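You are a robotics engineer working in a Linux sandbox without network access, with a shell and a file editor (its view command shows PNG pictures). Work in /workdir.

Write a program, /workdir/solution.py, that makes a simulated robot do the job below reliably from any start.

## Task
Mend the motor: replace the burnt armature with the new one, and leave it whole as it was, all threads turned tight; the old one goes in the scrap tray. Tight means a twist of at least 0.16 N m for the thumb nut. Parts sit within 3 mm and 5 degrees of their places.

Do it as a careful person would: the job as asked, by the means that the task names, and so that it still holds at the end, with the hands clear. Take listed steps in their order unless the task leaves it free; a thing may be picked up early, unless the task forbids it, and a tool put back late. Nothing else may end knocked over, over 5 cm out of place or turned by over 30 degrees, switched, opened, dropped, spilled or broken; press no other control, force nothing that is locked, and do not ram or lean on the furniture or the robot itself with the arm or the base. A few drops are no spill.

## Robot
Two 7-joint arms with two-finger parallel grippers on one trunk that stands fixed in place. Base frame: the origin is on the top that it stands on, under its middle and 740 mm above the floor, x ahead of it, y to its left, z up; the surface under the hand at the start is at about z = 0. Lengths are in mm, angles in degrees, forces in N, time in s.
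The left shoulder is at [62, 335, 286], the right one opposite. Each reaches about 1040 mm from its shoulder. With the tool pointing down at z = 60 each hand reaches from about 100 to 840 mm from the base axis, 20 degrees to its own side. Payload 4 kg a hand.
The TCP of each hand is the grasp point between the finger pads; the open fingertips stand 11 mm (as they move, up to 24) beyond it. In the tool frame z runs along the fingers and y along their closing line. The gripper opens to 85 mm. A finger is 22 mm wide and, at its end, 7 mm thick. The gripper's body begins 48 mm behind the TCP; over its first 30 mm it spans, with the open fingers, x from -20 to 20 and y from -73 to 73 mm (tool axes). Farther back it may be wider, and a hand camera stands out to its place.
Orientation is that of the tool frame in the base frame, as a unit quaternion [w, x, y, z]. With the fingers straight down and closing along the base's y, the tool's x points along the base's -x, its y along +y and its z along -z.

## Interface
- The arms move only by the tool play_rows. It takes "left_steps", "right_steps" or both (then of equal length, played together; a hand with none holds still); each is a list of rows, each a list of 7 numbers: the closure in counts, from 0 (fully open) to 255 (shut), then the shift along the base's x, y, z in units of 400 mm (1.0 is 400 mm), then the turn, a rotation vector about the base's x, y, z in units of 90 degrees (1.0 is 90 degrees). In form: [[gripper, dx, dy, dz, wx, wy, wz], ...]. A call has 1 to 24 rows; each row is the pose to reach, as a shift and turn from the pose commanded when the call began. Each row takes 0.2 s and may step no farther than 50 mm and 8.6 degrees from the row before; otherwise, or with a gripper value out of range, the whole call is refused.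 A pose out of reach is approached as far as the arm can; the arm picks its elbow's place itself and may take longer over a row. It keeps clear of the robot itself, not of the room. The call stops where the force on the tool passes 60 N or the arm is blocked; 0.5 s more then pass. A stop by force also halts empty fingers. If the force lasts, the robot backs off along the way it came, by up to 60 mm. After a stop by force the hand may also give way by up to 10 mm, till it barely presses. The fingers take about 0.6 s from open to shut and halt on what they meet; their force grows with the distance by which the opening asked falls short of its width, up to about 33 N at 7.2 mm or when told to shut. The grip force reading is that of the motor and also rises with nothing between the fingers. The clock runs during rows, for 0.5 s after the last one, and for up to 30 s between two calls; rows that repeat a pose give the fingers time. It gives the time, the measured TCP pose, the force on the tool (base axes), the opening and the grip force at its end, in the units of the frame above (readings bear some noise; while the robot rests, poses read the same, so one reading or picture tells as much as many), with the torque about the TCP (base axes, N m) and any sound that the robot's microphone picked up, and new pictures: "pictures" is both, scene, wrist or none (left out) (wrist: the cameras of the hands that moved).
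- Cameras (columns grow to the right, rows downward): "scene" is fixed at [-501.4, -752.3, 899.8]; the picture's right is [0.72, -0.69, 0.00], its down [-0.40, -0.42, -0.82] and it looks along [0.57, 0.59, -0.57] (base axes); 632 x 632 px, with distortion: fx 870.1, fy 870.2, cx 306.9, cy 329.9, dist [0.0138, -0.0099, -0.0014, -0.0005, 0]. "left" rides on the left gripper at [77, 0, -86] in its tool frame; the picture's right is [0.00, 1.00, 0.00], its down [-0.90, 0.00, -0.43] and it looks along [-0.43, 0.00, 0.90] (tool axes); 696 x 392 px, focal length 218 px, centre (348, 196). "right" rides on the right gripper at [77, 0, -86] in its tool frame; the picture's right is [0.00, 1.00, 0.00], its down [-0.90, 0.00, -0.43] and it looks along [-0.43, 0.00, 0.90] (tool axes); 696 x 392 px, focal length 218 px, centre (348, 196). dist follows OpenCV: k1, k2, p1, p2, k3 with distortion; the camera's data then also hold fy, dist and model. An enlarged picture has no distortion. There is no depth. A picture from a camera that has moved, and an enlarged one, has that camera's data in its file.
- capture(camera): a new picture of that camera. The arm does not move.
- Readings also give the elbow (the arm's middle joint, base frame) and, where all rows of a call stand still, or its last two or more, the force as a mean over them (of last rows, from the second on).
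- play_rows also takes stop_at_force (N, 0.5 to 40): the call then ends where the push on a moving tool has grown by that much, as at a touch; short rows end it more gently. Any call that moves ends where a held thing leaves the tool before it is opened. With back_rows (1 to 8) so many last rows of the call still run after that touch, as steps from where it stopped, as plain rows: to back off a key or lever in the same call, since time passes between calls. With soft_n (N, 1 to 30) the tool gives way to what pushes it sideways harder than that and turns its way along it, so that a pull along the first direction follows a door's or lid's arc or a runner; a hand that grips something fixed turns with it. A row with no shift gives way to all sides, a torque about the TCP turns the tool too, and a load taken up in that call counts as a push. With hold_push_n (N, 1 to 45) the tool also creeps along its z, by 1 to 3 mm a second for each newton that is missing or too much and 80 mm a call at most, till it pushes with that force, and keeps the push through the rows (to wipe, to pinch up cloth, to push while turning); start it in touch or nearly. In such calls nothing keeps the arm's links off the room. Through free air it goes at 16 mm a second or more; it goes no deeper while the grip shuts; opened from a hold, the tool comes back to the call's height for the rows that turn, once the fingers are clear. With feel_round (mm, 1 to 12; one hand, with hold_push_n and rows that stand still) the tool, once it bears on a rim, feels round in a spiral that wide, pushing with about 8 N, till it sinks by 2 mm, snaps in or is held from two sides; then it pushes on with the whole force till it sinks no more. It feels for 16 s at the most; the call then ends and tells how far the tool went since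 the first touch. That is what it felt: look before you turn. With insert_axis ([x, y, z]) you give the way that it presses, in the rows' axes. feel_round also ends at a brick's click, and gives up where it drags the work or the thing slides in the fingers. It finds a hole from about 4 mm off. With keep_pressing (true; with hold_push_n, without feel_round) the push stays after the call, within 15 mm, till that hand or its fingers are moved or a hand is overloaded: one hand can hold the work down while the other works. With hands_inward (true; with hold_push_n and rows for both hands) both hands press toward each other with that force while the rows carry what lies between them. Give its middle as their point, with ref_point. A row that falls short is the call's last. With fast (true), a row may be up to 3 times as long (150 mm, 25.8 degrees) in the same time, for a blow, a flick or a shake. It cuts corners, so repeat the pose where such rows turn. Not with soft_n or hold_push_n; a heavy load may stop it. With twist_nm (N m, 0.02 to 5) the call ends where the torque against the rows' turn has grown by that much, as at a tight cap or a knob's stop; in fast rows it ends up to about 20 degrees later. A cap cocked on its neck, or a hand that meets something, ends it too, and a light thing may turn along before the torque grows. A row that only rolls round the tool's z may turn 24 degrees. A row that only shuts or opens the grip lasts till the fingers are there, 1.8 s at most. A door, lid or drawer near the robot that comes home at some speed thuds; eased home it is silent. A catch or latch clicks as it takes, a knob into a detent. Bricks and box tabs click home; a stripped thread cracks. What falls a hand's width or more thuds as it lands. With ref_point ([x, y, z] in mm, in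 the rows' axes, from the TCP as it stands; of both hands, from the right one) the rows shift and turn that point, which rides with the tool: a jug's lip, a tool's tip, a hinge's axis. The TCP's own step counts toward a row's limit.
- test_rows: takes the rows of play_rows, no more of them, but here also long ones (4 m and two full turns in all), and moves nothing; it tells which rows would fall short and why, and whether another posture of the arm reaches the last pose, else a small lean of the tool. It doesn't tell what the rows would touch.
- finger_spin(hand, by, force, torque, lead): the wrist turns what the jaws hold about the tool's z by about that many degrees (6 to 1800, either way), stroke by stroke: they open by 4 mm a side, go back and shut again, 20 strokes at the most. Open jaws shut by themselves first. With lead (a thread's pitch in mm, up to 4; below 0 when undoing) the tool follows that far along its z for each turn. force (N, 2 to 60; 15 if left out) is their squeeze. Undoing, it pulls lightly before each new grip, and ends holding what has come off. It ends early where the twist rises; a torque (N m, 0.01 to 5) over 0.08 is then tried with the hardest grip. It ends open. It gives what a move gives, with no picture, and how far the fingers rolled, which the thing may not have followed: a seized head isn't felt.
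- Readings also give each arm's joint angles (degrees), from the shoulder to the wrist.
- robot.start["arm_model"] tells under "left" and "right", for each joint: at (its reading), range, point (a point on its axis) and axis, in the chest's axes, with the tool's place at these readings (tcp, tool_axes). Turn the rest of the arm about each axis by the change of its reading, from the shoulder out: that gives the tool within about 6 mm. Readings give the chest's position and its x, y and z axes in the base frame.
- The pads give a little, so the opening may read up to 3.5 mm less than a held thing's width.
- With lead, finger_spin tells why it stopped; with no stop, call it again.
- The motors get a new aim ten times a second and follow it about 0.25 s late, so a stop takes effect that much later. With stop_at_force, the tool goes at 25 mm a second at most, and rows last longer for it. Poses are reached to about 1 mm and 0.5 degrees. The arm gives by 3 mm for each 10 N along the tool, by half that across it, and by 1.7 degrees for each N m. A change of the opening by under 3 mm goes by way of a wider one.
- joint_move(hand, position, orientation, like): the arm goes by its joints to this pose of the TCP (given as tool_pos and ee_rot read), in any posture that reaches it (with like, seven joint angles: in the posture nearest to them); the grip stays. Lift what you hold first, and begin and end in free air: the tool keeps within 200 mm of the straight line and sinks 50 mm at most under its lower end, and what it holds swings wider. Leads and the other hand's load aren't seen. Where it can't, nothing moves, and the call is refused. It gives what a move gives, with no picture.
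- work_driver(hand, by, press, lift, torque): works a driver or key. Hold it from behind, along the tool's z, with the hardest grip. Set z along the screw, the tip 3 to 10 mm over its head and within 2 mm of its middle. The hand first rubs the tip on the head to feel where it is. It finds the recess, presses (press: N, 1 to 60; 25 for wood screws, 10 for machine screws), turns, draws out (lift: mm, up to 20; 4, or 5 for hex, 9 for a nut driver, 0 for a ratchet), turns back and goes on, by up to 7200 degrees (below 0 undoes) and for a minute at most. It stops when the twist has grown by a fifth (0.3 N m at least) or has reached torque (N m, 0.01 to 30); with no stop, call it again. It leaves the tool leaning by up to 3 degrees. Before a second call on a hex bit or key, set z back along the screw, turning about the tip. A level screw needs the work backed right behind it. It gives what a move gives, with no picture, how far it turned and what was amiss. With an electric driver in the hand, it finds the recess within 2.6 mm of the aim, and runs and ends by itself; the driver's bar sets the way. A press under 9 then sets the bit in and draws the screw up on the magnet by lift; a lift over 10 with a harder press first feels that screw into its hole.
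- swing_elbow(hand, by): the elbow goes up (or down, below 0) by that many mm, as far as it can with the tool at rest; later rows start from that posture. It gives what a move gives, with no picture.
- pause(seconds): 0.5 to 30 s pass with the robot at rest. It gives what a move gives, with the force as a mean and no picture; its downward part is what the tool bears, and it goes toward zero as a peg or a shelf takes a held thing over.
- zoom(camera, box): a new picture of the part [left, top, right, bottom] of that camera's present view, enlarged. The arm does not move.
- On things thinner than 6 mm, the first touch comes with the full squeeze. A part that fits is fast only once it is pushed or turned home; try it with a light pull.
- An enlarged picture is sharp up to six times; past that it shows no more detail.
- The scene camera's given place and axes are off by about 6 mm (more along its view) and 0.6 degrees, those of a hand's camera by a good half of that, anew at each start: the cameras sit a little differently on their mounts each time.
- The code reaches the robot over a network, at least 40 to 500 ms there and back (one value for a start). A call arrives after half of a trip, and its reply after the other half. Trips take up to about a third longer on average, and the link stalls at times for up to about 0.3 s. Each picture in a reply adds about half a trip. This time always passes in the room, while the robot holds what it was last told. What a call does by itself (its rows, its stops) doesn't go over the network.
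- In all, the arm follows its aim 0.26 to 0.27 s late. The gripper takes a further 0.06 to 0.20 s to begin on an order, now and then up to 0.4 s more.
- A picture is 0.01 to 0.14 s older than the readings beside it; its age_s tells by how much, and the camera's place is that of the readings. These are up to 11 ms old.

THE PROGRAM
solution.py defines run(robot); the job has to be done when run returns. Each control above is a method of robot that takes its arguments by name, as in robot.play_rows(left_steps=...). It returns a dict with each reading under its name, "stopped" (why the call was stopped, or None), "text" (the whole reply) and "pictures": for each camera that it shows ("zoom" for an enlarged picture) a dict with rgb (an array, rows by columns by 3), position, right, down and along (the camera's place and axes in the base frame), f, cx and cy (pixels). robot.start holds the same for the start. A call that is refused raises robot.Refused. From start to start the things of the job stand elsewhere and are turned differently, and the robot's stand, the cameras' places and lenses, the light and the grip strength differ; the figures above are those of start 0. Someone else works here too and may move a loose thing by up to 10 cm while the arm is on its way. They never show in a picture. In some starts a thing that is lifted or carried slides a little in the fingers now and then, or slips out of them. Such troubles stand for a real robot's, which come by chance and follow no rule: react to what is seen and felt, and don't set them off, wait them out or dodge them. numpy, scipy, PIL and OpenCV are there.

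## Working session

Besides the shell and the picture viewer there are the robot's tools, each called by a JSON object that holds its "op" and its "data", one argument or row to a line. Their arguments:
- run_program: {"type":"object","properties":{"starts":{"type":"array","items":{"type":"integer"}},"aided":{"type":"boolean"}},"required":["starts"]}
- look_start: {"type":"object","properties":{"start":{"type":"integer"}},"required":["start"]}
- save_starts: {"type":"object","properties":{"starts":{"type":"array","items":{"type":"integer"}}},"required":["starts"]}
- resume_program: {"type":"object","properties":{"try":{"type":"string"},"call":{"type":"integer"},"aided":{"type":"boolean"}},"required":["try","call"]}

Start 0 reads:
time: 0.0
left_tool_pos: [369.6, 70.2, 346.0]
left_ee_rot: [0.0, 0.0, 1.0, -0.001]
left_contact_force: [0.1, 0.3, -0.3]
left_torque: [0.01, -0.02, 0.02]
left_finger_gap: 85.4
left_gripper_force: 0.1
left_joint angles: [26.8, 13.6, -17.0, 84.3, 3.9, 82.6, 136.2]
left_elbow: [149.0, 291.0, 697.3]
right_tool_pos: [344.7, -304.2, 391.5]
right_ee_rot: [0.0, 0.0, 1.0, 0.0]
right_contact_force: [0.0, 0.4, -0.9]
right_torque: [0.0, 0.01, 0.0]
right_finger_gap: 85.3
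right_gripper_force: 0.1
right_joint angles: [107.3, -31.0, 61.2, 96.1, 27.2, 98.9, 134.5]
right_elbow: [129.3, -530.4, 649.3]
chest position: [-0.1, 0.0, 285.6]
chest axes: [[1.0, 0.0, 0.0], [0.0, 1.0, 0.0], [0.0, 0.0, 1.0]]
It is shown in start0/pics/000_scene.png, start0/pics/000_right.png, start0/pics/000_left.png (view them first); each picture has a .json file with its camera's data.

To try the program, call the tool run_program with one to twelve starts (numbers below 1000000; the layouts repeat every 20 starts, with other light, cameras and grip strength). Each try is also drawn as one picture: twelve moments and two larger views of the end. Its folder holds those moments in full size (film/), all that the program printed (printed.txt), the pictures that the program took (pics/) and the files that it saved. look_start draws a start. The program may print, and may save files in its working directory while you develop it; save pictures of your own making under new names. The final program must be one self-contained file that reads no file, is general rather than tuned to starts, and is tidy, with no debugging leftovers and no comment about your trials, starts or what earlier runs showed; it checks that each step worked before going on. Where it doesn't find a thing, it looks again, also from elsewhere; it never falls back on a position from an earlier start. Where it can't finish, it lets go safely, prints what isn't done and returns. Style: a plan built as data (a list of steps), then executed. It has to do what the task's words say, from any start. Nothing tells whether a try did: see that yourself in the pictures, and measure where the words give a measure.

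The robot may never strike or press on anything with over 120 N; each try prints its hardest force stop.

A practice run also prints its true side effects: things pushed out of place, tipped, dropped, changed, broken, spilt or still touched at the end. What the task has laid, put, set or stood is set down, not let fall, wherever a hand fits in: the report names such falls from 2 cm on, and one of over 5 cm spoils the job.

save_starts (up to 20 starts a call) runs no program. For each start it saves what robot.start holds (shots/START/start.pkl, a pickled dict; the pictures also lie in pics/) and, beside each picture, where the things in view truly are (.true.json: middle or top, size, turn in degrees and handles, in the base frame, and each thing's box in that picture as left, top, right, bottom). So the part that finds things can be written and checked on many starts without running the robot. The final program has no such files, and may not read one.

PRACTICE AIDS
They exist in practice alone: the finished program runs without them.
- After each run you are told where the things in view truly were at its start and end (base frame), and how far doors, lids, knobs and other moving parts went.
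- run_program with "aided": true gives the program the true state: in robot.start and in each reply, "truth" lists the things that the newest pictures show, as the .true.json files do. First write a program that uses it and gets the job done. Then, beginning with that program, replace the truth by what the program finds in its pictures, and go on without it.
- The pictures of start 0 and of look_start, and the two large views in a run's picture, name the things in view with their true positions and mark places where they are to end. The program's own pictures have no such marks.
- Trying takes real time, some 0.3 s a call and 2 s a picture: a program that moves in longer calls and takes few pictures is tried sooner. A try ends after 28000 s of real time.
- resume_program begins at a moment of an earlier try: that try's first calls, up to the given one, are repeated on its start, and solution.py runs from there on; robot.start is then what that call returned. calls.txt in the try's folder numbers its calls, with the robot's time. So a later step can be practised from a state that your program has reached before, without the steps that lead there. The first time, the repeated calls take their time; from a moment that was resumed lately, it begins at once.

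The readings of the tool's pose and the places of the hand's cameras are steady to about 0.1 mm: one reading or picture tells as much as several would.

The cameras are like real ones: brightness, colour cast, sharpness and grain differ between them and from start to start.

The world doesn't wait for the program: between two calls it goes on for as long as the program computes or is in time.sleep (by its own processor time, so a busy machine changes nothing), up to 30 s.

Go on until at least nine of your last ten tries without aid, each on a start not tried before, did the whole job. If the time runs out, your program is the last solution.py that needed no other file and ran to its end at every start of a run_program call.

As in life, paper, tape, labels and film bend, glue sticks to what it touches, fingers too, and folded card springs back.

```bash
cd /workdir; ls -laR . | head -50; cat start0/pics/*.json; nproc; free -g; python3 -c "import sys; print(sys.version)"; pip list 2>/dev/null
```

```text
.:
total 16
drwxr-xr-x  4 agent agent 4096 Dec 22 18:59 .
drwxr-xr-x 22 root  root  4096 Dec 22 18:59 ..
drwxr-xr-x  2 agent agent 4096 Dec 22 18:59 pics
drwxr-xr-x  3 agent agent 4096 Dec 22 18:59 start0

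./pics:
total 8
drwxr-xr-x 2 agent agent 4096 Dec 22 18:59 .
drwxr-xr-x 4 agent agent 4096 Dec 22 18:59 ..

./start0:
total 12
drwxr-xr-x 3 agent agent 4096 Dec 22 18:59 .
drwxr-xr-x 4 agent agent 4096 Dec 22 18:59 ..
drwxr-xr-x 2 agent agent 4096 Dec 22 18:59 pics

./start0/pics:
total 1308
drwxr-xr-x 2 agent agent   4096 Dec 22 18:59 .
drwxr-xr-x 3 agent agent   4096 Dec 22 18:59 ..
-rw-r--r-- 1 agent agent    193 Jan  1  1970 000_left.json
-rw-r--r-- 1 agent agent 375496 Jan  1  1970 000_left.png
-rw-r--r-- 1 agent agent    193 Jan  1  1970 000_right.json
-rw-r--r-- 1 agent agent 374127 Jan  1  1970 000_right.png
-rw-r--r-- 1 agent agent    277 Jan  1  1970 000_scene.json
-rw-r--r-- 1 agent agent 564442 Jan  1  1970 000_scene.png
{"position": [292.9, 70.9, 432.5], "right": [-0.0002, 1.0, -0.0009], "down": [0.9018, 0.0006, 0.4323], "along": [0.4323, -0.0008, -0.9018], "f": 218.3, "cx": 348.0, "cy": 196.0, "age_s": 0.039}{"position": [266.7, -304.6, 478.9], "right": [-0.0003, 1.0, 0.0002], "down": [0.9016, 0.0003, 0.4325], "along": [0.4325, 0.0003, -0.9016], "f": 218.3, "cx": 348.0, "cy": 196.0, "age_s": 0.049}{"position": [-501.4, -752.3, 899.8], "right": [0.7233, -0.6905, 0.0], "down": [-0.3969, -0.4157, -0.8183], "along": [0.5651, 0.5919, -0.5748], "f": 870.1, "cx": 306.9, "cy": 329.9, "fy": 870.2, "dist": [0.0138, -0.0099, -0.0014, -0.0005, 0], "model": "radial", "age_s": 0.069}2
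               total        used        free      shared  buff/cache   available
Mem:               3           0           3           0           0           3
Swap:              0           0           0
3.13.15 (main, Aug  5 2026, 12:25:43) [GCC 15.3.0]
```

View /workdir/start0/pics/000_scene.png

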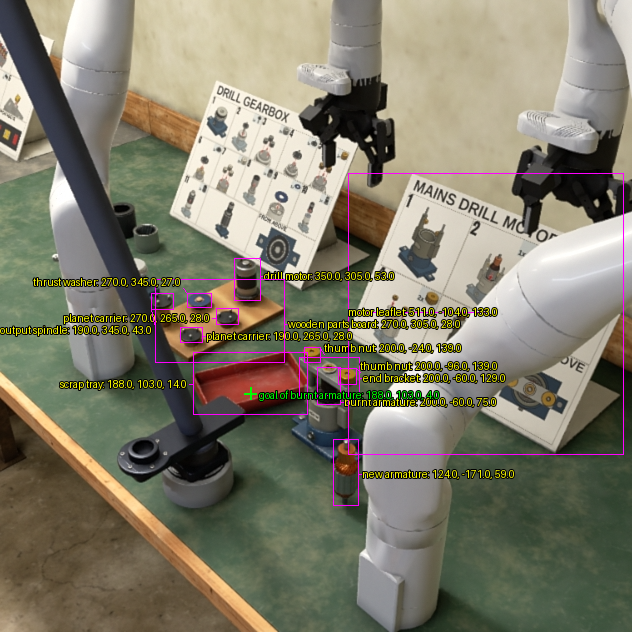

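View /workdir/start0/pics/000_right.png

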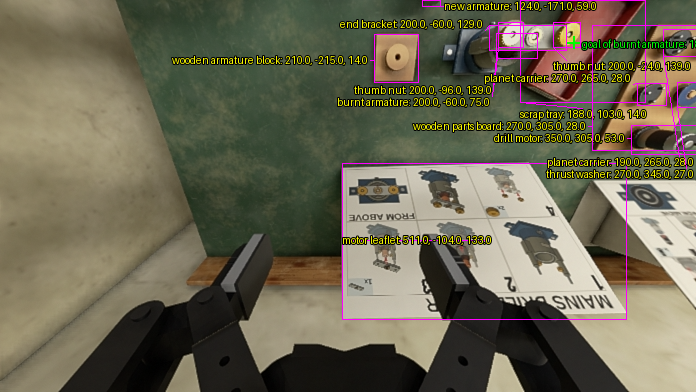

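View /workdir/start0/pics/000_left.png

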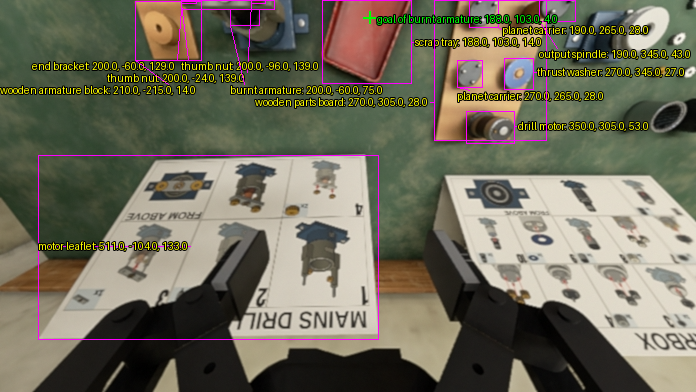

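{"op": "save_starts", "data": {
  "starts": [0,1,2,3,4,5,6,7,8,9,10,11,12,13,14,15,16,17,18,19]
}}

```text
shots/0: start.pkl, pics/000_scene.true.json, pics/000_right.true.json, pics/000_left.true.json
shots/1: start.pkl, pics/000_scene.true.json, pics/000_right.true.json, pics/000_left.true.json
shots/2: start.pkl, pics/000_scene.true.json, pics/000_right.true.json, pics/000_left.true.json
shots/3: start.pkl, pics/000_scene.true.json, pics/000_right.true.json, pics/000_left.true.json
shots/4: start.pkl, pics/000_scene.true.json, pics/000_right.true.json, pics/000_left.true.json
shots/5: start.pkl, pics/000_scene.true.json, pics/000_right.true.json, pics/000_left.true.json
shots/6: start.pkl, pics/000_scene.true.json, pics/000_right.true.json, pics/000_left.true.json
shots/7: start.pkl, pics/000_scene.true.json, pics/000_right.true.json, pics/000_left.true.json
shots/8: start.pkl, pics/000_scene.true.json, pics/000_right.true.json, pics/000_left.true.json
shots/9: start.pkl, pics/000_scene.true.json, pics/000_right.true.json, pics/000_left.true.json
shots/10: start.pkl, pics/000_scene.true.json, pics/000_right.true.json, pics/000_left.true.json
shots/11: start.pkl, pics/000_scene.true.json, pics/000_right.true.json, pics/000_left.true.json
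shots/12: start.pkl, pics/000_scene.true.json, pics/000_right.true.json, pics/000_left.true.json
shots/13: start.pkl, pics/000_scene.true.json, pics/000_right.true.json, pics/000_left.true.json
shots/14: start.pkl, pics/000_scene.true.json, pics/000_right.true.json, pics/000_left.true.json
shots/15: start.pkl, pics/000_scene.true.json, pics/000_right.true.json, pics/000_left.true.json
shots/16: start.pkl, pics/000_scene.true.json, pics/000_right.true.json, pics/000_left.true.json
shots/17: start.pkl, pics/000_scene.true.json, pics/000_right.true.json, pics/000_left.true.json
shots/18: start.pkl, pics/000_scene.true.json, pics/000_right.true.json, pics/000_left.true.json
shots/19: start.pkl, pics/000_scene.true.json, pics/000_right.true.json, pics/000_left.true.json
```

```bash
cd /workdir; ls shots/0 shots/0/pics; cat shots/0/pics/000_right.true.json; echo; cat shots/0/pics/000_scene.true.json; python3 -c "
import pickle
s=pickle.load(open('shots/0/start.pkl','rb'))
for k,v in s.items():
    if k=='pictures':
        for c,p in v.items(): print(c,{a:(b if a!='rgb' else b.shape) for a,b in p.items()})
    else: print(k,':',v)
import numpy,scipy,cv2,PIL
print(numpy.__version__,scipy.__version__,cv2.__version__,PIL.__version__)
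"
```

```text
shots/0:
pics
start.pkl

shots/0/pics:
000_left.json
000_left.png
000_left.true.json
000_right.json
000_right.png
000_right.true.json
000_scene.json
000_scene.png
000_scene.true.json
{"time_s": 0.0, "things": [{"name": "new armature", "centre": [124.0, -171.0, 59.0], "size": [35.0, 34.0, 118.0], "yaw": 141.0, "tilt": 0, "foot_top_z": [0.0, 118.0], "box": [422, 0, 440, 6]}, {"name": "end bracket", "centre": [200.0, -60.0, 129.0], "size": [96.0, 26.0, 14.0], "yaw": -90.0, "tilt": 0, "foot_top_z": [122.0, 136.0], "box": [489, 25, 566, 50]}, {"name": "thumb nut", "centre": [200.0, -24.0, 139.0], "size": [24.0, 24.0, 14.0], "yaw": -90.0, "tilt": 0, "foot_top_z": [132.0, 146.0], "box": [553, 22, 580, 47]}, {"name": "thumb nut", "centre": [200.0, -96.0, 139.0], "size": [24.0, 24.0, 14.0], "yaw": -90.0, "tilt": 0, "foot_top_z": [132.0, 146.0], "box": [498, 22, 523, 47]}, {"name": "burnt armature", "centre": [200.0, -60.0, 75.0], "size": [35.0, 34.0, 118.0], "yaw": -90.0, "tilt": 0, "foot_top_z": [16.0, 134.0], "box": [496, 33, 537, 58]}, {"name": "scrap tray", "top": [188.0, 103.0, 4.0], "size": [90.0, 160.0], "yaw": 69.0}, {"name": "motor leaflet", "centre": [511.0, -104.0, 133.0], "size": [420.0, 193.0, 265.0], "yaw": -88.0, "tilt": 0, "foot_top_z": [0.0, 265.0], "box": [342, 163, 626, 319]}, {"name": "drill motor", "centre": [350.0, 305.0, 53.0], "size": [49.0, 49.0, 76.0], "yaw": 90.0, "tilt": 0, "foot_top_z": [15.0, 91.0], "box": [631, 125, 696, 154]}, {"name": "scrap tray", "centre": [188.0, 103.0, 14.0], "size": [100.0, 170.0, 28.0], "yaw": 69.0, "tilt": 0, "foot_top_z": [0.0, 28.0], "box": [520, 0, 645, 102]}, {"name": "planet carrier", "centre": [270.0, 265.0, 28.0], "size": [38.0, 38.0, 21.0], "yaw": 140.0, "tilt": 0, "foot_top_z": [17.0, 38.0], "box": [637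, 83, 666, 105]}, {"name": "planet carrier", "centre": [190.0, 265.0, 28.0], "size": [38.0, 38.0, 21.0], "yaw": 115.0, "tilt": 0, "foot_top_z": [17.0, 38.0], "box": [663, 29, 696, 56]}, {"name": "wooden armature block", "centre": [210.0, -215.0, 14.0], "size": [75.0, 75.0, 27.0], "yaw": -90.0, "tilt": 0, "foot_top_z": [0.0, 27.0], "box": [374, 34, 418, 82]}, {"name": "wooden parts board", "centre": [270.0, 305.0, 28.0], "size": [140.0, 220.0, 56.0], "yaw": -90.0, "tilt": 0, "foot_top_z": [0.0, 56.0], "box": [592, 25, 696, 150]}, {"name": "thrust washer", "centre": [270.0, 345.0, 27.0], "size": [44.0, 44.0, 2.0], "yaw": 90.0, "tilt": 0, "foot_top_z": [26.0, 28.0], "box": [677, 82, 696, 107]}, {"name": "output spindle", "centre": [190.0, 345.0, 43.0], "size": [38.0, 38.0, 53.0], "yaw": 90.0, "tilt": 0, "foot_top_z": [16.0, 69.0]}]}
{"time_s": 0.0, "things": [{"name": "new armature", "centre": [124.0, -171.0, 59.0], "size": [35.0, 34.0, 118.0], "yaw": 141.0, "tilt": 0, "foot_top_z": [0.0, 118.0], "box": [333, 439, 358, 505]}, {"name": "end bracket", "centre": [200.0, -60.0, 129.0], "size": [96.0, 26.0, 14.0], "yaw": -90.0, "tilt": 0, "foot_top_z": [122.0, 136.0], "box": [299, 357, 359, 395]}, {"name": "thumb nut", "centre": [200.0, -24.0, 139.0], "size": [24.0, 24.0, 14.0], "yaw": -90.0, "tilt": 0, "foot_top_z": [132.0, 146.0], "box": [304, 347, 320, 362]}, {"name": "thumb nut", "centre": [200.0, -96.0, 139.0], "size": [24.0, 24.0, 14.0], "yaw": -90.0, "tilt": 0, "foot_top_z": [132.0, 146.0], "box": [338, 368, 356, 384]}, {"name": "burnt armature", "centre": [200.0, -60.0, 75.0], "size": [35.0, 34.0, 118.0], "yaw": -90.0, "tilt": 0, "foot_top_z": [16.0, 134.0], "box": [317, 367, 340, 404]}, {"name": "scrap tray", "top": [188.0, 103.0, 4.0], "size": [90.0, 160.0], "yaw": 69.0},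 {"name": "motor leaflet", "centre": [511.0, -104.0, 133.0], "size": [420.0, 193.0, 265.0], "yaw": -88.0, "tilt": 0, "foot_top_z": [0.0, 265.0], "box": [348, 173, 623, 454]}, {"name": "drill motor", "centre": [350.0, 305.0, 53.0], "size": [49.0, 49.0, 76.0], "yaw": 90.0, "tilt": 0, "foot_top_z": [15.0, 91.0], "box": [234, 258, 260, 300]}, {"name": "scrap tray", "centre": [188.0, 103.0, 14.0], "size": [100.0, 170.0, 28.0], "yaw": 69.0, "tilt": 0, "foot_top_z": [0.0, 28.0], "box": [193, 352, 307, 414]}, {"name": "planet carrier", "centre": [270.0, 265.0, 28.0], "size": [38.0, 38.0, 21.0], "yaw": 140.0, "tilt": 0, "foot_top_z": [17.0, 38.0], "box": [216, 308, 238, 324]}, {"name": "planet carrier", "centre": [190.0, 265.0, 28.0], "size": [38.0, 38.0, 21.0], "yaw": 115.0, "tilt": 0, "foot_top_z": [17.0, 38.0], "box": [180, 327, 202, 342]}, {"name": "wooden armature block", "centre": [210.0, -215.0, 14.0], "size": [75.0, 75.0, 27.0], "yaw": -90.0, "tilt": 0, "foot_top_z": [0.0, 27.0]}, {"name": "wooden parts board", "centre": [270.0, 305.0, 28.0], "size": [140.0, 220.0, 56.0], "yaw": -90.0, "tilt": 0, "foot_top_z": [0.0, 56.0], "box": [155, 279, 284, 362]}, {"name": "thrust washer", "centre": [270.0, 345.0, 27.0], "size": [44.0, 44.0, 2.0], "yaw": 90.0, "tilt": 0, "foot_top_z": [26.0, 28.0], "box": [187, 293, 211, 307]}, {"name": "output spindle", "centre": [190.0, 345.0, 43.0], "size": [38.0, 38.0, 53.0], "yaw": 90.0, "tilt": 0, "foot_top_z": [16.0, 69.0], "box": [151, 293, 173, 309]}]}stopped : None
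text : time: 0.0
left_tool_pos: [369.6, 70.2, 346.0]
left_ee_rot: [0.0, 0.0, 1.0, -0.001]
left_contact_force: [0.1, 0.3, -0.3]
left_torque: [0.01, -0.02, 0.02]
left_finger_gap: 85.4
left_gripper_force: 0.1
left_joint angles: [26.8, 13.6, -17.0, 84.3, 3.9, 82.6, 136.2]
left_elbow: [149.0, 291.0, 697.3]
right_tool_pos: [344.7, -304.2, 391.5]
right_ee_rot: [0.0, 0.0, 1.0, 0.0]
right_contact_force: [0.0, 0.4, -0.9]
right_torque: [0.0, 0.01, 0.0]
right_finger_gap: 85.3
right_gripper_force: 0.1
right_joint angles: [107.3, -31.0, 61.2, 96.1, 27.2, 98.9, 134.5]
right_elbow: [129.3, -530.4, 649.3]
chest position: [-0.1, 0.0, 285.6]
chest axes: [[1.0, 0.0, 0.0], [0.0, 1.0, 0.0], [0.0, 0.0, 1.0]]
time : 0.0
left_tool_pos : [369.6, 70.2, 346.0]
left_ee_rot : [0.0, 0.0, 1.0, -0.001]
left_contact_force : [0.1, 0.3, -0.3]
left_torque : [0.01, -0.02, 0.02]
left_finger_gap : 85.4
left_gripper_force : 0.1
left_joint angles : [26.8, 13.6, -17.0, 84.3, 3.9, 82.6, 136.2]
left_elbow : [149.0, 291.0, 697.3]
right_tool_pos : [344.7, -304.2, 391.5]
right_ee_rot : [0.0, 0.0, 1.0, 0.0]
right_contact_force : [0.0, 0.4, -0.9]
right_torque : [0.0, 0.01, 0.0]
right_finger_gap : 85.3
right_gripper_force : 0.1
right_joint angles : [107.3, -31.0, 61.2, 96.1, 27.2, 98.9, 134.5]
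right_elbow : [129.3, -530.4, 649.3]
chest position : [-0.1, 0.0, 285.6]
chest axes : [[1.0, 0.0, 0.0], [0.0, 1.0, 0.0], [0.0, 0.0, 1.0]]
scene {'position': array([-501.4, -752.3,  899.8]), 'right': array([ 0.7233, -0.6905,  0.    ]), 'down': array([-0.3969, -0.4157, -0.8183]), 'along': array([ 0.5651,  0.5919, -0.5748]), 'f': 870.1, 'cx': 306.9, 'cy': 329.9, 'fy': 870.2, 'dist': array([ 0.0138, -0.0099, -0.0014, -0.0005,  0.    ]), 'model': 'radial', 'age_s': 0.069, 'rgb': (632, 632, 3)}
right {'position': array([ 266.7, -304.6,  478.9]), 'right': array([-3.e-04,  1.e+00,  2.e-04]), 'down': array([9.016e-01, 3.000e-04, 4.325e-01]), 'along': array([ 4.325e-01,  3.000e-04, -9.016e-01]), 'f': 218.3, 'cx': 348.0, 'cy': 196.0, 'age_s': 0.049, 'rgb': (392, 696, 3)}
left {'position': array([292.9,  70.9, 432.5]), 'right': array([-2.e-04,  1.e+00, -9.e-04]), 'down': array([9.018e-01, 6.000e-04, 4.323e-01]), 'along': array([ 4.323e-01, -8.000e-04, -9.018e-01]), 'f': 218.3, 'cx': 348.0, 'cy': 196.0, 'age_s': 0.039, 'rgb': (392, 696, 3)}
arm_model : {'left': {'at': [26.78, 13.59, -16.98, 84.34, 3.92, 82.61, 136.19], 'range': [[-175.0, 175.0], [-126.0, 126.0], [-175.0, 175.0], [2.0, 145.0], [-175.0, 175.0], [-117.0, 117.0], [-175.0, 175.0]], 'point': [[60.0, 330.0, -128.3], [62.4, 334.8, 0.0], [109.4, 318.2, 204.5], [149.2, 291.3, 409.5], [294.0, 143.6, 383.3], [369.7, 70.7, 369.7], [369.6, 70.4, 202.3]], 'axis': [[0.0, 0.0, -1.0], [0.4505, 0.8928, 0.0], [0.2098, -0.1059, 0.972], [0.6843, 0.726, -0.0686], [0.7157, -0.6867, -0.1277], [0.6923, 0.7217, -0.0008], [0.0001, -0.0012, -1.0]], 'slides': [False, False, False, False, False, False, False], 'tcp': [369.6, 70.2, 60.2], 'tool_axes': [[-1.0, 0.0, -0.0001], [0.0, 1.0, -0.0012], [0.0001, -0.0012, -1.0]]}, 'right': {'at': [107.32, -31.0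, 61.16, 96.14, 27.17, 98.92, 134.53], 'range': [[-175.0, 175.0], [-126.0, 126.0], [-175.0, 175.0], [2.0, 145.0], [-175.0, 175.0], [-117.0, 117.0], [-175.0, 175.0]], 'point': [[60.0, -330.0, -128.3], [65.1, -328.4, 0.0], [103.5, -429.9, 180.4], [131.4, -529.7, 363.6], [271.4, -379.2, 398.8], [344.6, -304.5, 415.3], [344.5, -304.4, 247.8]], 'axis': [[0.0, 0.0, 1.0], [-0.9547, -0.2977, 0.0], [-0.1533, 0.4916, -0.8572], [-0.684, 0.5732, 0.4511], [-0.6927, -0.7043, -0.1554], [-0.713, 0.7012, 0.0], [-0.0002, -0.0003, 1.0]], 'slides': [False, False, False, False, False, False, False], 'tcp': [344.6, -304.3, 105.8], 'tool_axes': [[-1.0, -0.0001, -0.0002], [-0.0001, 1.0, 0.0003], [0.0002, 0.0003, -1.0]]}}
2.3.5 1.16.1 4.12.0 12.3.0
```

```bash
cd /workdir; python3 -c "
import json,glob,pickle
for s in range(20):
    th={}
    for c in ['scene','left','right']:
        for t in json.load(open(f'shots/{s}/pics/000_{c}.true.json'))['things']:
            if 'centre' in t:
                th.setdefault((t['name'],tuple(t['centre'])),t)
    st=pickle.load(open(f'shots/{s}/start.pkl','rb'))
    print('--',s,st['left_tool_pos'],st['right_tool_pos'],st['chest position'],st['pictures']['scene']['position'],st['pictures']['scene']['f'],st['pictures']['left']['f'])
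    for k,t in sorted(th.items()):
        if k[0] in ('planet carrier','thrust washer','output spindle','drill motor'): continue
        print('   ',t['name'],t['centre'],t['size'],t['yaw'],t['tilt'],t['foot_top_z'])
"
python3 -c "
from PIL import Image
for k in range(2):
    W=Image.new('RGB',(632*3,632*2))
    for i in range(6):
        W.paste(Image.open(f'/workdir/shots/{k*6+i}/pics/000_scene.png'),(632*(i%3),632*(i//3)))
    W.save(f'/tmp/m{k}.png')
"
```

```text
-- 0 [369.6, 70.2, 346.0] [344.7, -304.2, 391.5] [-0.1, 0.0, 285.6] [-501.4 -752.3  899.8] 870.1 218.3
    burnt armature [200.0, -60.0, 75.0] [35.0, 34.0, 118.0] -90.0 0 [16.0, 134.0]
    end bracket [200.0, -60.0, 129.0] [96.0, 26.0, 14.0] -90.0 0 [122.0, 136.0]
    motor leaflet [511.0, -104.0, 133.0] [420.0, 193.0, 265.0] -88.0 0 [0.0, 265.0]
    new armature [124.0, -171.0, 59.0] [35.0, 34.0, 118.0] 141.0 0 [0.0, 118.0]
    scrap tray [188.0, 103.0, 14.0] [100.0, 170.0, 28.0] 69.0 0 [0.0, 28.0]
    thumb nut [200.0, -96.0, 139.0] [24.0, 24.0, 14.0] -90.0 0 [132.0, 146.0]
    thumb nut [200.0, -24.0, 139.0] [24.0, 24.0, 14.0] -90.0 0 [132.0, 146.0]
    wooden armature block [210.0, -215.0, 14.0] [75.0, 75.0, 27.0] -90.0 0 [0.0, 27.0]
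    wooden parts board [270.0, 305.0, 28.0] [140.0, 220.0, 56.0] -90.0 0 [0.0, 56.0]
-- 1 [454.8, 67.9, 365.7] [349.4, -298.9, 351.2] [0.2, -0.1, 285.7] [-217.5  278.8  794.4] 785.8 218.3
    burnt armature [200.0, -60.0, 75.0] [35.0, 34.0, 118.0] -90.0 0 [16.0, 134.0]
    end bracket [200.0, -60.0, 129.0] [96.0, 26.0, 14.0] -90.0 0 [122.0, 136.0]
    motor leaflet [522.0, -180.0, 133.0] [420.0, 193.0, 265.0] -87.0 0 [0.0, 265.0]
    new armature [227.0, -288.0, 59.0] [35.0, 34.0, 118.0] -142.0 0 [0.0, 118.0]
    scrap tray [212.0, 68.0, 14.0] [100.0, 170.0, 28.0] -77.0 0 [0.0, 28.0]
    thumb nut [200.0, -96.0, 139.0] [24.0, 24.0, 14.0] -90.0 0 [132.0, 146.0]
    thumb nut [200.0, -24.0, 139.0] [24.0, 24.0, 14.0] -90.0 0 [132.0, 146.0]
    wooden armature block [210.0, -215.0, 14.0] [75.0, 75.0, 27.0] -90.0 0 [0.0, 27.0]
-- 2 [399.8, 226.6, 307.4] [451.9, -85.7, 321.9] [0.0, -0.1, 285.8] [-139.5 -377.1  820.7] 718.3 218.3
    burnt armature [200.0, 40.0, 75.0] [35.0, 34.0, 118.0] -90.0 0 [16.0, 134.0]
    end bracket [200.0, 40.0, 129.0] [96.0, 26.0, 14.0] -90.0 0 [122.0, 136.0]
    gearbox leaflet [549.0, 580.0, 133.0] [420.0, 193.0, 265.0] -90.0 0 [0.0, 265.0]
    motor leaflet [535.0, 35.0, 133.0] [420.0, 193.0, 265.0] -98.0 0 [0.0, 265.0]
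    new armature [190.0, -197.0, 59.0] [35.0, 34.0, 118.0] 88.0 0 [0.0, 118.0]
    scrap tray [286.0, 190.0, 14.0] [100.0, 170.0, 28.0] -104.0 0 [0.0, 28.0]
    thumb nut [200.0, 4.0, 139.0] [24.0, 24.0, 14.0] -90.0 0 [132.0, 146.0]
    thumb nut [200.0, 76.0, 139.0] [24.0, 24.0, 14.0] -90.0 0 [132.0, 146.0]
    wooden armature block [210.0, -115.0, 14.0] [75.0, 75.0, 27.0] -90.0 0 [0.0, 27.0]
    wooden parts board [270.0, 405.0, 28.0] [140.0, 220.0, 56.0] -90.0 0 [0.0, 56.0]
-- 3 [505.4, 330.8, 326.9] [454.4, -68.9, 372.1] [0.0, 0.1, 285.9] [ -72.9 -345.8  916.5] 640.5 218.3
    burnt armature [200.0, 40.0, 75.0] [35.0, 34.0, 118.0] -90.0 0 [16.0, 134.0]
    end bracket [200.0, 40.0, 129.0] [96.0, 26.0, 14.0] -90.0 0 [122.0, 136.0]
    gearbox leaflet [549.0, 580.0, 133.0] [420.0, 193.0, 265.0] -90.0 0 [0.0, 265.0]
    motor leaflet [528.0, -16.0, 133.0] [420.0, 193.0, 265.0] -90.0 0 [0.0, 265.0]
    new armature [115.0, -124.0, 59.0] [35.0, 34.0, 118.0] -126.0 0 [0.0, 118.0]
    thumb nut [200.0, 4.0, 139.0] [24.0, 24.0, 14.0] -90.0 0 [132.0, 146.0]
    thumb nut [200.0, 76.0, 139.0] [24.0, 24.0, 14.0] -90.0 0 [132.0, 146.0]
    wooden armature block [210.0, -115.0, 14.0] [75.0, 75.0, 27.0] -90.0 0 [0.0, 27.0]
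    wooden parts board [270.0, 405.0, 28.0] [140.0, 220.0, 56.0] -90.0 0 [0.0, 56.0]
-- 4 [402.2, 223.2, 331.9] [369.8, -69.9, 342.7] [0.1, -0.1, 285.7] [-348.7 -443.4  688.4] 870.1 218.3
    burnt armature [200.0, 40.0, 75.0] [35.0, 34.0, 118.0] -90.0 0 [16.0, 134.0]
    end bracket [200.0, 40.0, 129.0] [96.0, 26.0, 14.0] -90.0 0 [122.0, 136.0]
    motor leaflet [545.0, 77.0, 133.0] [420.0, 193.0, 265.0] -97.0 0 [0.0, 265.0]
    new armature [110.0, -174.0, 59.0] [35.0, 34.0, 118.0] -144.0 0 [0.0, 118.0]
    scrap tray [289.0, 182.0, 14.0] [100.0, 170.0, 28.0] -53.0 0 [0.0, 28.0]
    thumb nut [200.0, 4.0, 139.0] [24.0, 24.0, 14.0] -90.0 0 [132.0, 146.0]
    thumb nut [200.0, 76.0, 139.0] [24.0, 24.0, 14.0] -90.0 0 [132.0, 146.0]
    wooden armature block [94.0, -116.0, 14.0] [75.0, 75.0, 27.0] -88.0 0 [0.0, 27.0]
    wooden parts board [270.0, 405.0, 28.0] [140.0, 220.0, 56.0] -90.0 0 [0.0, 56.0]
-- 5 [406.0, 215.7, 392.6] [373.5, -45.7, 324.3] [0.0, 0.1, 285.8] [-142.7 -271.   879.8] 658.5 218.3
    burnt armature [200.0, 40.0, 75.0] [35.0, 34.0, 118.0] -90.0 0 [16.0, 134.0]
    end bracket [200.0, 40.0, 129.0] [96.0, 26.0, 14.0] -90.0 0 [122.0, 136.0]
    motor leaflet [544.0, 97.0, 133.0] [420.0, 193.0, 265.0] -96.0 0 [0.0, 265.0]
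    new armature [191.0, -181.0, 59.0] [35.0, 34.0, 118.0] -5.0 0 [0.0, 118.0]
    scrap tray [221.0, 236.0, 14.0] [100.0, 170.0, 28.0] -77.0 0 [0.0, 28.0]
    thumb nut [200.0, 4.0, 139.0] [24.0, 24.0, 14.0] -90.0 0 [132.0, 146.0]
    thumb nut [200.0, 76.0, 139.0] [24.0, 24.0, 14.0] -90.0 0 [132.0, 146.0]
    wooden armature block [210.0, -115.0, 14.0] [75.0, 75.0, 27.0] -90.0 0 [0.0, 27.0]
-- 6 [412.8, 353.8, 344.9] [376.3, 3.0, 322.3] [0.1, -0.0, 285.8] [-233.  -425.6  672. ] 725.4 218.3
    burnt armature [200.0, 90.0, 75.0] [35.0, 34.0, 118.0] -90.0 0 [16.0, 134.0]
    end bracket [200.0, 90.0, 129.0] [96.0, 26.0, 14.0] -90.0 0 [122.0, 136.0]
    gearbox leaflet [549.0, 630.0, 133.0] [420.0, 193.0, 265.0] -90.0 0 [0.0, 265.0]
    motor leaflet [495.0, -24.0, 133.0] [420.0, 193.0, 265.0] -106.0 0 [0.0, 265.0]
    new armature [237.0, -160.0, 59.0] [35.0, 34.0, 118.0] 71.0 0 [0.0, 118.0]
    scrap tray [230.0, 264.0, 14.0] [100.0, 170.0, 28.0] -61.0 0 [0.0, 28.0]
    thumb nut [200.0, 54.0, 139.0] [24.0, 24.0, 14.0] -90.0 0 [132.0, 146.0]
    thumb nut [200.0, 126.0, 139.0] [24.0, 24.0, 14.0] -90.0 0 [132.0, 146.0]
    wooden armature block [210.0, -65.0, 14.0] [75.0, 75.0, 27.0] -90.0 0 [0.0, 27.0]
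    wooden parts board [270.0, 455.0, 28.0] [140.0, 220.0, 56.0] -90.0 0 [0.0, 56.0]
-- 7 [405.2, 217.2, 330.5] [365.5, -88.7, 378.3] [0.1, 0.1, 285.7] [-111.8 -364.7  800. ] 680.2 218.3
    burnt armature [200.0, 40.0, 75.0] [35.0, 34.0, 118.0] -90.0 0 [16.0, 134.0]
    end bracket [200.0, 40.0, 129.0] [96.0, 26.0, 14.0] -90.0 0 [122.0, 136.0]
    motor leaflet [552.0, 56.0, 133.0] [420.0, 193.0, 265.0] -87.0 0 [0.0, 265.0]
    new armature [296.0, -142.0, 59.0] [35.0, 34.0, 118.0] -45.0 0 [0.0, 118.0]
    scrap tray [225.0, 220.0, 14.0] [100.0, 170.0, 28.0] -89.0 0 [0.0, 28.0]
    thumb nut [200.0, 4.0, 139.0] [24.0, 24.0, 14.0] -90.0 0 [132.0, 146.0]
    thumb nut [200.0, 76.0, 139.0] [24.0, 24.0, 14.0] -90.0 0 [132.0, 146.0]
    wooden armature block [210.0, -115.0, 14.0] [75.0, 75.0, 27.0] -90.0 0 [0.0, 27.0]
    wooden parts board [270.0, 405.0, 28.0] [140.0, 220.0, 56.0] -90.0 0 [0.0, 56.0]
-- 8 [493.6, 227.9, 315.6] [429.9, -163.2, 332.6] [-0.1, -0.2, 285.7] [-43.4 -51.7 997.5] 602.4 218.3
    burnt armature [200.0, -10.0, 75.0] [35.0, 34.0, 118.0] -90.0 0 [16.0, 134.0]
    end bracket [200.0, -10.0, 129.0] [96.0, 26.0, 14.0] -90.0 0 [122.0, 136.0]
    gearbox leaflet [548.0, 530.0, 133.0] [420.0, 193.0, 265.0] -90.0 0 [0.0, 265.0]
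    motor leaflet [542.0, -18.0, 133.0] [420.0, 193.0, 265.0] -83.0 0 [0.0, 265.0]
    new armature [136.0, -11.0, 59.0] [35.0, 34.0, 118.0] 57.0 0 [0.0, 118.0]
    scrap tray [213.0, 165.0, 14.0] [100.0, 170.0, 28.0] -82.0 0 [0.0, 28.0]
    thumb nut [200.0, -46.0, 139.0] [24.0, 24.0, 14.0] -90.0 0 [132.0, 146.0]
    thumb nut [200.0, 26.0, 139.0] [24.0, 24.0, 14.0] -90.0 0 [132.0, 146.0]
    wooden armature block [210.0, -165.0, 14.0] [75.0, 75.0, 27.0] -90.0 0 [0.0, 27.0]
    wooden parts board [270.0, 355.0, 28.0] [140.0, 220.0, 56.0] -90.0 0 [0.0, 56.0]
-- 9 [539.2, 67.5, 344.6] [397.8, -231.2, 386.9] [0.0, -0.1, 285.7] [-97.9 345.6 808.1] 601.0 218.3
    burnt armature [200.0, -60.0, 75.0] [35.0, 34.0, 118.0] -90.0 0 [16.0, 134.0]
    end bracket [200.0, -60.0, 129.0] [96.0, 26.0, 14.0] -90.0 0 [122.0, 136.0]
    motor leaflet [470.0, -173.0, 133.0] [420.0, 193.0, 265.0] -89.0 0 [0.0, 265.0]
    new armature [272.0, -138.0, 59.0] [35.0, 34.0, 118.0] -86.0 0 [0.0, 118.0]
    thumb nut [200.0, -96.0, 139.0] [24.0, 24.0, 14.0] -90.0 0 [132.0, 146.0]
    thumb nut [200.0, -24.0, 139.0] [24.0, 24.0, 14.0] -90.0 0 [132.0, 146.0]
    wooden armature block [210.0, -215.0, 14.0] [75.0, 75.0, 27.0] -90.0 0 [0.0, 27.0]
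-- 10 [368.5, 76.8, 327.8] [377.1, -263.9, 354.3] [-0.2, 0.0, 285.7] [-507.1 -514.5  945.2] 870.1 218.3
    burnt armature [200.0, -60.0, 75.0] [35.0, 34.0, 118.0] -90.0 0 [16.0, 134.0]
    end bracket [200.0, -60.0, 129.0] [96.0, 26.0, 14.0] -90.0 0 [122.0, 136.0]
    motor leaflet [490.0, -88.0, 133.0] [420.0, 193.0, 265.0] -102.0 0 [0.0, 265.0]
    new armature [264.0, -124.0, 59.0] [35.0, 34.0, 118.0] 1.0 0 [0.0, 118.0]
    scrap tray [226.0, 106.0, 14.0] [100.0, 170.0, 28.0] -81.0 0 [0.0, 28.0]
    thumb nut [200.0, -96.0, 139.0] [24.0, 24.0, 14.0] -90.0 0 [132.0, 146.0]
    thumb nut [200.0, -24.0, 139.0] [24.0, 24.0, 14.0] -90.0 0 [132.0, 146.0]
    wooden armature block [210.0, -215.0, 14.0] [75.0, 75.0, 27.0] -90.0 0 [0.0, 27.0]
    wooden parts board [270.0, 305.0, 28.0] [140.0, 220.0, 56.0] -90.0 0 [0.0, 56.0]
-- 11 [361.9, 103.3, 406.4] [427.9, -335.0, 325.9] [0.1, 0.0, 285.8] [-437.1  338.2 1161.7] 870.1 218.3
    burnt armature [200.0, -60.0, 75.0] [35.0, 34.0, 118.0] -90.0 0 [16.0, 134.0]
    end bracket [200.0, -60.0, 129.0] [96.0, 26.0, 14.0] -90.0 0 [122.0, 136.0]
    motor leaflet [481.0, -169.0, 133.0] [420.0, 193.0, 265.0] -79.0 0 [0.0, 265.0]
    new armature [142.0, -79.0, 59.0] [35.0, 34.0, 118.0] -144.0 0 [0.0, 118.0]
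    thumb nut [200.0, -96.0, 139.0] [24.0, 24.0, 14.0] -90.0 0 [132.0, 146.0]
    thumb nut [200.0, -24.0, 139.0] [24.0, 24.0, 14.0] -90.0 0 [132.0, 146.0]
    wooden armature block [210.0, -215.0, 14.0] [75.0, 75.0, 27.0] -90.0 0 [0.0, 27.0]
-- 12 [361.0, 105.2, 368.0] [455.8, -295.9, 325.5] [0.0, -0.1, 285.9] [-150.7  368.5  818.6] 666.0 218.3
    burnt armature [200.0, -60.0, 75.0] [35.0, 34.0, 118.0] -90.0 0 [16.0, 134.0]
    end bracket [200.0, -60.0, 129.0] [96.0, 26.0, 14.0] -90.0 0 [122.0, 136.0]
    motor leaflet [562.0, -132.0, 133.0] [420.0, 193.0, 265.0] -95.0 0 [0.0, 265.0]
    new armature [265.0, -119.0, 59.0] [35.0, 34.0, 118.0] -79.0 0 [0.0, 118.0]
    scrap tray [177.0, 126.0, 14.0] [100.0, 170.0, 28.0] -108.0 0 [0.0, 28.0]
    thumb nut [200.0, -96.0, 139.0] [24.0, 24.0, 14.0] -90.0 0 [132.0, 146.0]
    thumb nut [200.0, -24.0, 139.0] [24.0, 24.0, 14.0] -90.0 0 [132.0, 146.0]
    wooden armature block [210.0, -215.0, 14.0] [75.0, 75.0, 27.0] -90.0 0 [0.0, 27.0]
    wooden parts board [270.0, 305.0, 28.0] [140.0, 220.0, 56.0] -90.0 0 [0.0, 56.0]
-- 13 [436.0, 145.9, 329.9] [477.3, -352.8, 307.1] [0.0, 0.0, 285.8] [-286.9  431.8  736.5] 720.3 218.3
    burnt armature [200.0, -60.0, 75.0] [35.0, 34.0, 118.0] -90.0 0 [16.0, 134.0]
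    end bracket [200.0, -60.0, 129.0] [96.0, 26.0, 14.0] -90.0 0 [122.0, 136.0]
    gearbox leaflet [549.0, 480.0, 133.0] [420.0, 193.0, 265.0] -90.0 0 [0.0, 265.0]
    motor leaflet [565.0, 25.0, 133.0] [420.0, 193.0, 265.0] -92.0 0 [0.0, 265.0]
    new armature [131.0, -37.0, 59.0] [35.0, 34.0, 118.0] 41.0 0 [0.0, 118.0]
    scrap tray [280.0, 86.0, 14.0] [100.0, 170.0, 28.0] -97.0 0 [0.0, 28.0]
    thumb nut [200.0, -96.0, 139.0] [24.0, 24.0, 14.0] -90.0 0 [132.0, 146.0]
    thumb nut [200.0, -24.0, 139.0] [24.0, 24.0, 14.0] -90.0 0 [132.0, 146.0]
    wooden armature block [210.0, -215.0, 14.0] [75.0, 75.0, 27.0] -90.0 0 [0.0, 27.0]
    wooden parts board [270.0, 305.0, 28.0] [140.0, 220.0, 56.0] -90.0 0 [0.0, 56.0]
-- 14 [344.2, 151.8, 400.4] [433.0, -154.9, 325.2] [0.2, 0.2, 285.7] [-205.7  390.8  779.7] 736.1 218.3
    burnt armature [200.0, -10.0, 75.0] [35.0, 34.0, 118.0] -90.0 0 [16.0, 134.0]
    end bracket [200.0, -10.0, 129.0] [96.0, 26.0, 14.0] -90.0 0 [122.0, 136.0]
    motor leaflet [501.0, -73.0, 133.0] [420.0, 193.0, 265.0] -72.0 0 [0.0, 265.0]
    new armature [294.0, 8.0, 59.0] [35.0, 34.0, 118.0] -31.0 0 [0.0, 118.0]
    scrap tray [199.0, 126.0, 14.0] [100.0, 170.0, 28.0] -73.0 0 [0.0, 28.0]
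    thumb nut [200.0, -46.0, 139.0] [24.0, 24.0, 14.0] -90.0 0 [132.0, 146.0]
    thumb nut [200.0, 26.0, 139.0] [24.0, 24.0, 14.0] -90.0 0 [132.0, 146.0]
    wooden armature block [210.0, -165.0, 14.0] [75.0, 75.0, 27.0] -90.0 0 [0.0, 27.0]
    wooden parts board [270.0, 355.0, 28.0] [140.0, 220.0, 56.0] -90.0 0 [0.0, 56.0]
-- 15 [326.2, 187.6, 391.5] [352.5, -131.7, 370.2] [0.1, 0.1, 285.9] [ 85.8 639.7 668.9] 870.1 218.3
    burnt armature [200.0, 40.0, 75.0] [35.0, 34.0, 118.0] -90.0 0 [16.0, 134.0]
    end bracket [200.0, 40.0, 129.0] [96.0, 26.0, 14.0] -90.0 0 [122.0, 136.0]
    motor leaflet [554.0, -65.0, 133.0] [420.0, 193.0, 265.0] -92.0 0 [0.0, 265.0]
    new armature [307.0, -123.0, 59.0] [35.0, 34.0, 118.0] -29.0 0 [0.0, 118.0]
    scrap tray [349.0, 30.0, 14.0] [100.0, 170.0, 28.0] -168.0 0 [0.0, 28.0]
    thumb nut [200.0, 4.0, 139.0] [24.0, 24.0, 14.0] -90.0 0 [132.0, 146.0]
    thumb nut [200.0, 76.0, 139.0] [24.0, 24.0, 14.0] -90.0 0 [132.0, 146.0]
    wooden armature block [210.0, -115.0, 14.0] [75.0, 75.0, 27.0] -90.0 0 [0.0, 27.0]
    wooden parts board [270.0, 405.0, 28.0] [140.0, 220.0, 56.0] -90.0 0 [0.0, 56.0]
-- 16 [536.2, 88.2, 327.1] [451.4, -403.2, 338.0] [0.0, 0.0, 285.8] [-322.9  374.5  693.5] 585.9 218.3
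    burnt armature [200.0, -60.0, 75.0] [35.0, 34.0, 118.0] -90.0 0 [16.0, 134.0]
    end bracket [200.0, -60.0, 129.0] [96.0, 26.0, 14.0] -90.0 0 [122.0, 136.0]
    motor leaflet [537.0, -111.0, 133.0] [420.0, 193.0, 265.0] -79.0 0 [0.0, 265.0]
    new armature [102.0, -130.0, 59.0] [35.0, 34.0, 118.0] 29.0 0 [0.0, 118.0]
    thumb nut [200.0, -96.0, 139.0] [24.0, 24.0, 14.0] -90.0 0 [132.0, 146.0]
    thumb nut [200.0, -24.0, 139.0] [24.0, 24.0, 14.0] -90.0 0 [132.0, 146.0]
    wooden armature block [210.0, -215.0, 14.0] [75.0, 75.0, 27.0] -90.0 0 [0.0, 27.0]
-- 17 [301.0, 225.7, 407.3] [376.1, -10.7, 310.8] [-0.1, 0.1, 285.9] [-325.3  391.4  807.9] 704.8 218.3
    burnt armature [200.0, 40.0, 75.0] [35.0, 34.0, 118.0] -90.0 0 [16.0, 134.0]
    end bracket [200.0, 40.0, 129.0] [96.0, 26.0, 14.0] -90.0 0 [122.0, 136.0]
    motor leaflet [507.0, 70.0, 133.0] [420.0, 193.0, 265.0] -74.0 0 [0.0, 265.0]
    new armature [121.0, -12.0, 59.0] [35.0, 34.0, 118.0] 2.0 0 [0.0, 118.0]
    scrap tray [189.0, 229.0, 14.0] [100.0, 170.0, 28.0] -95.0 0 [0.0, 28.0]
    thumb nut [200.0, 4.0, 139.0] [24.0, 24.0, 14.0] -90.0 0 [132.0, 146.0]
    thumb nut [200.0, 76.0, 139.0] [24.0, 24.0, 14.0] -90.0 0 [132.0, 146.0]
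    wooden armature block [210.0, -115.0, 14.0] [75.0, 75.0, 27.0] -90.0 0 [0.0, 27.0]
    wooden parts board [270.0, 405.0, 28.0] [140.0, 220.0, 56.0] -90.0 0 [0.0, 56.0]
-- 18 [456.4, 57.9, 391.2] [347.7, -300.8, 401.5] [0.0, 0.0, 285.8] [-478.4  560.   850.5] 870.1 218.3
    burnt armature [200.0, -60.0, 75.0] [35.0, 34.0, 118.0] -90.0 0 [16.0, 134.0]
    end bracket [200.0, -60.0, 129.0] [96.0, 26.0, 14.0] -90.0 0 [122.0, 136.0]
    motor leaflet [469.0, -36.0, 133.0] [420.0, 193.0, 265.0] -86.0 0 [0.0, 265.0]
    new armature [291.0, -125.0, 59.0] [35.0, 34.0, 118.0] -44.0 0 [0.0, 118.0]
    thumb nut [200.0, -96.0, 139.0] [24.0, 24.0, 14.0] -90.0 0 [132.0, 146.0]
    thumb nut [200.0, -24.0, 139.0] [24.0, 24.0, 14.0] -90.0 0 [132.0, 146.0]
    wooden armature block [210.0, -215.0, 14.0] [75.0, 75.0, 27.0] -90.0 0 [0.0, 27.0]
-- 19 [333.6, 174.0, 377.8] [364.3, -93.5, 365.1] [-0.0, 0.1, 285.7] [-217.2 -426.   753.8] 870.1 218.3
    burnt armature [200.0, 40.0, 75.0] [35.0, 34.0, 118.0] -90.0 0 [16.0, 134.0]
    end bracket [200.0, 40.0, 129.0] [96.0, 26.0, 14.0] -90.0 0 [122.0, 136.0]
    motor leaflet [525.0, 76.0, 133.0] [420.0, 193.0, 265.0] -95.0 0 [0.0, 265.0]
    new armature [141.0, -110.0, 59.0] [35.0, 34.0, 118.0] -23.0 0 [0.0, 118.0]
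    scrap tray [317.0, 101.0, 14.0] [100.0, 170.0, 28.0] 162.0 0 [0.0, 28.0]
    thumb nut [200.0, 4.0, 139.0] [24.0, 24.0, 14.0] -90.0 0 [132.0, 146.0]
    thumb nut [200.0, 76.0, 139.0] [24.0, 24.0, 14.0] -90.0 0 [132.0, 146.0]
    wooden armature block [210.0, -115.0, 14.0] [75.0, 75.0, 27.0] -90.0 0 [0.0, 27.0]
    wooden parts board [270.0, 405.0, 28.0] [140.0, 220.0, 56.0] -90.0 0 [0.0, 56.0]
```

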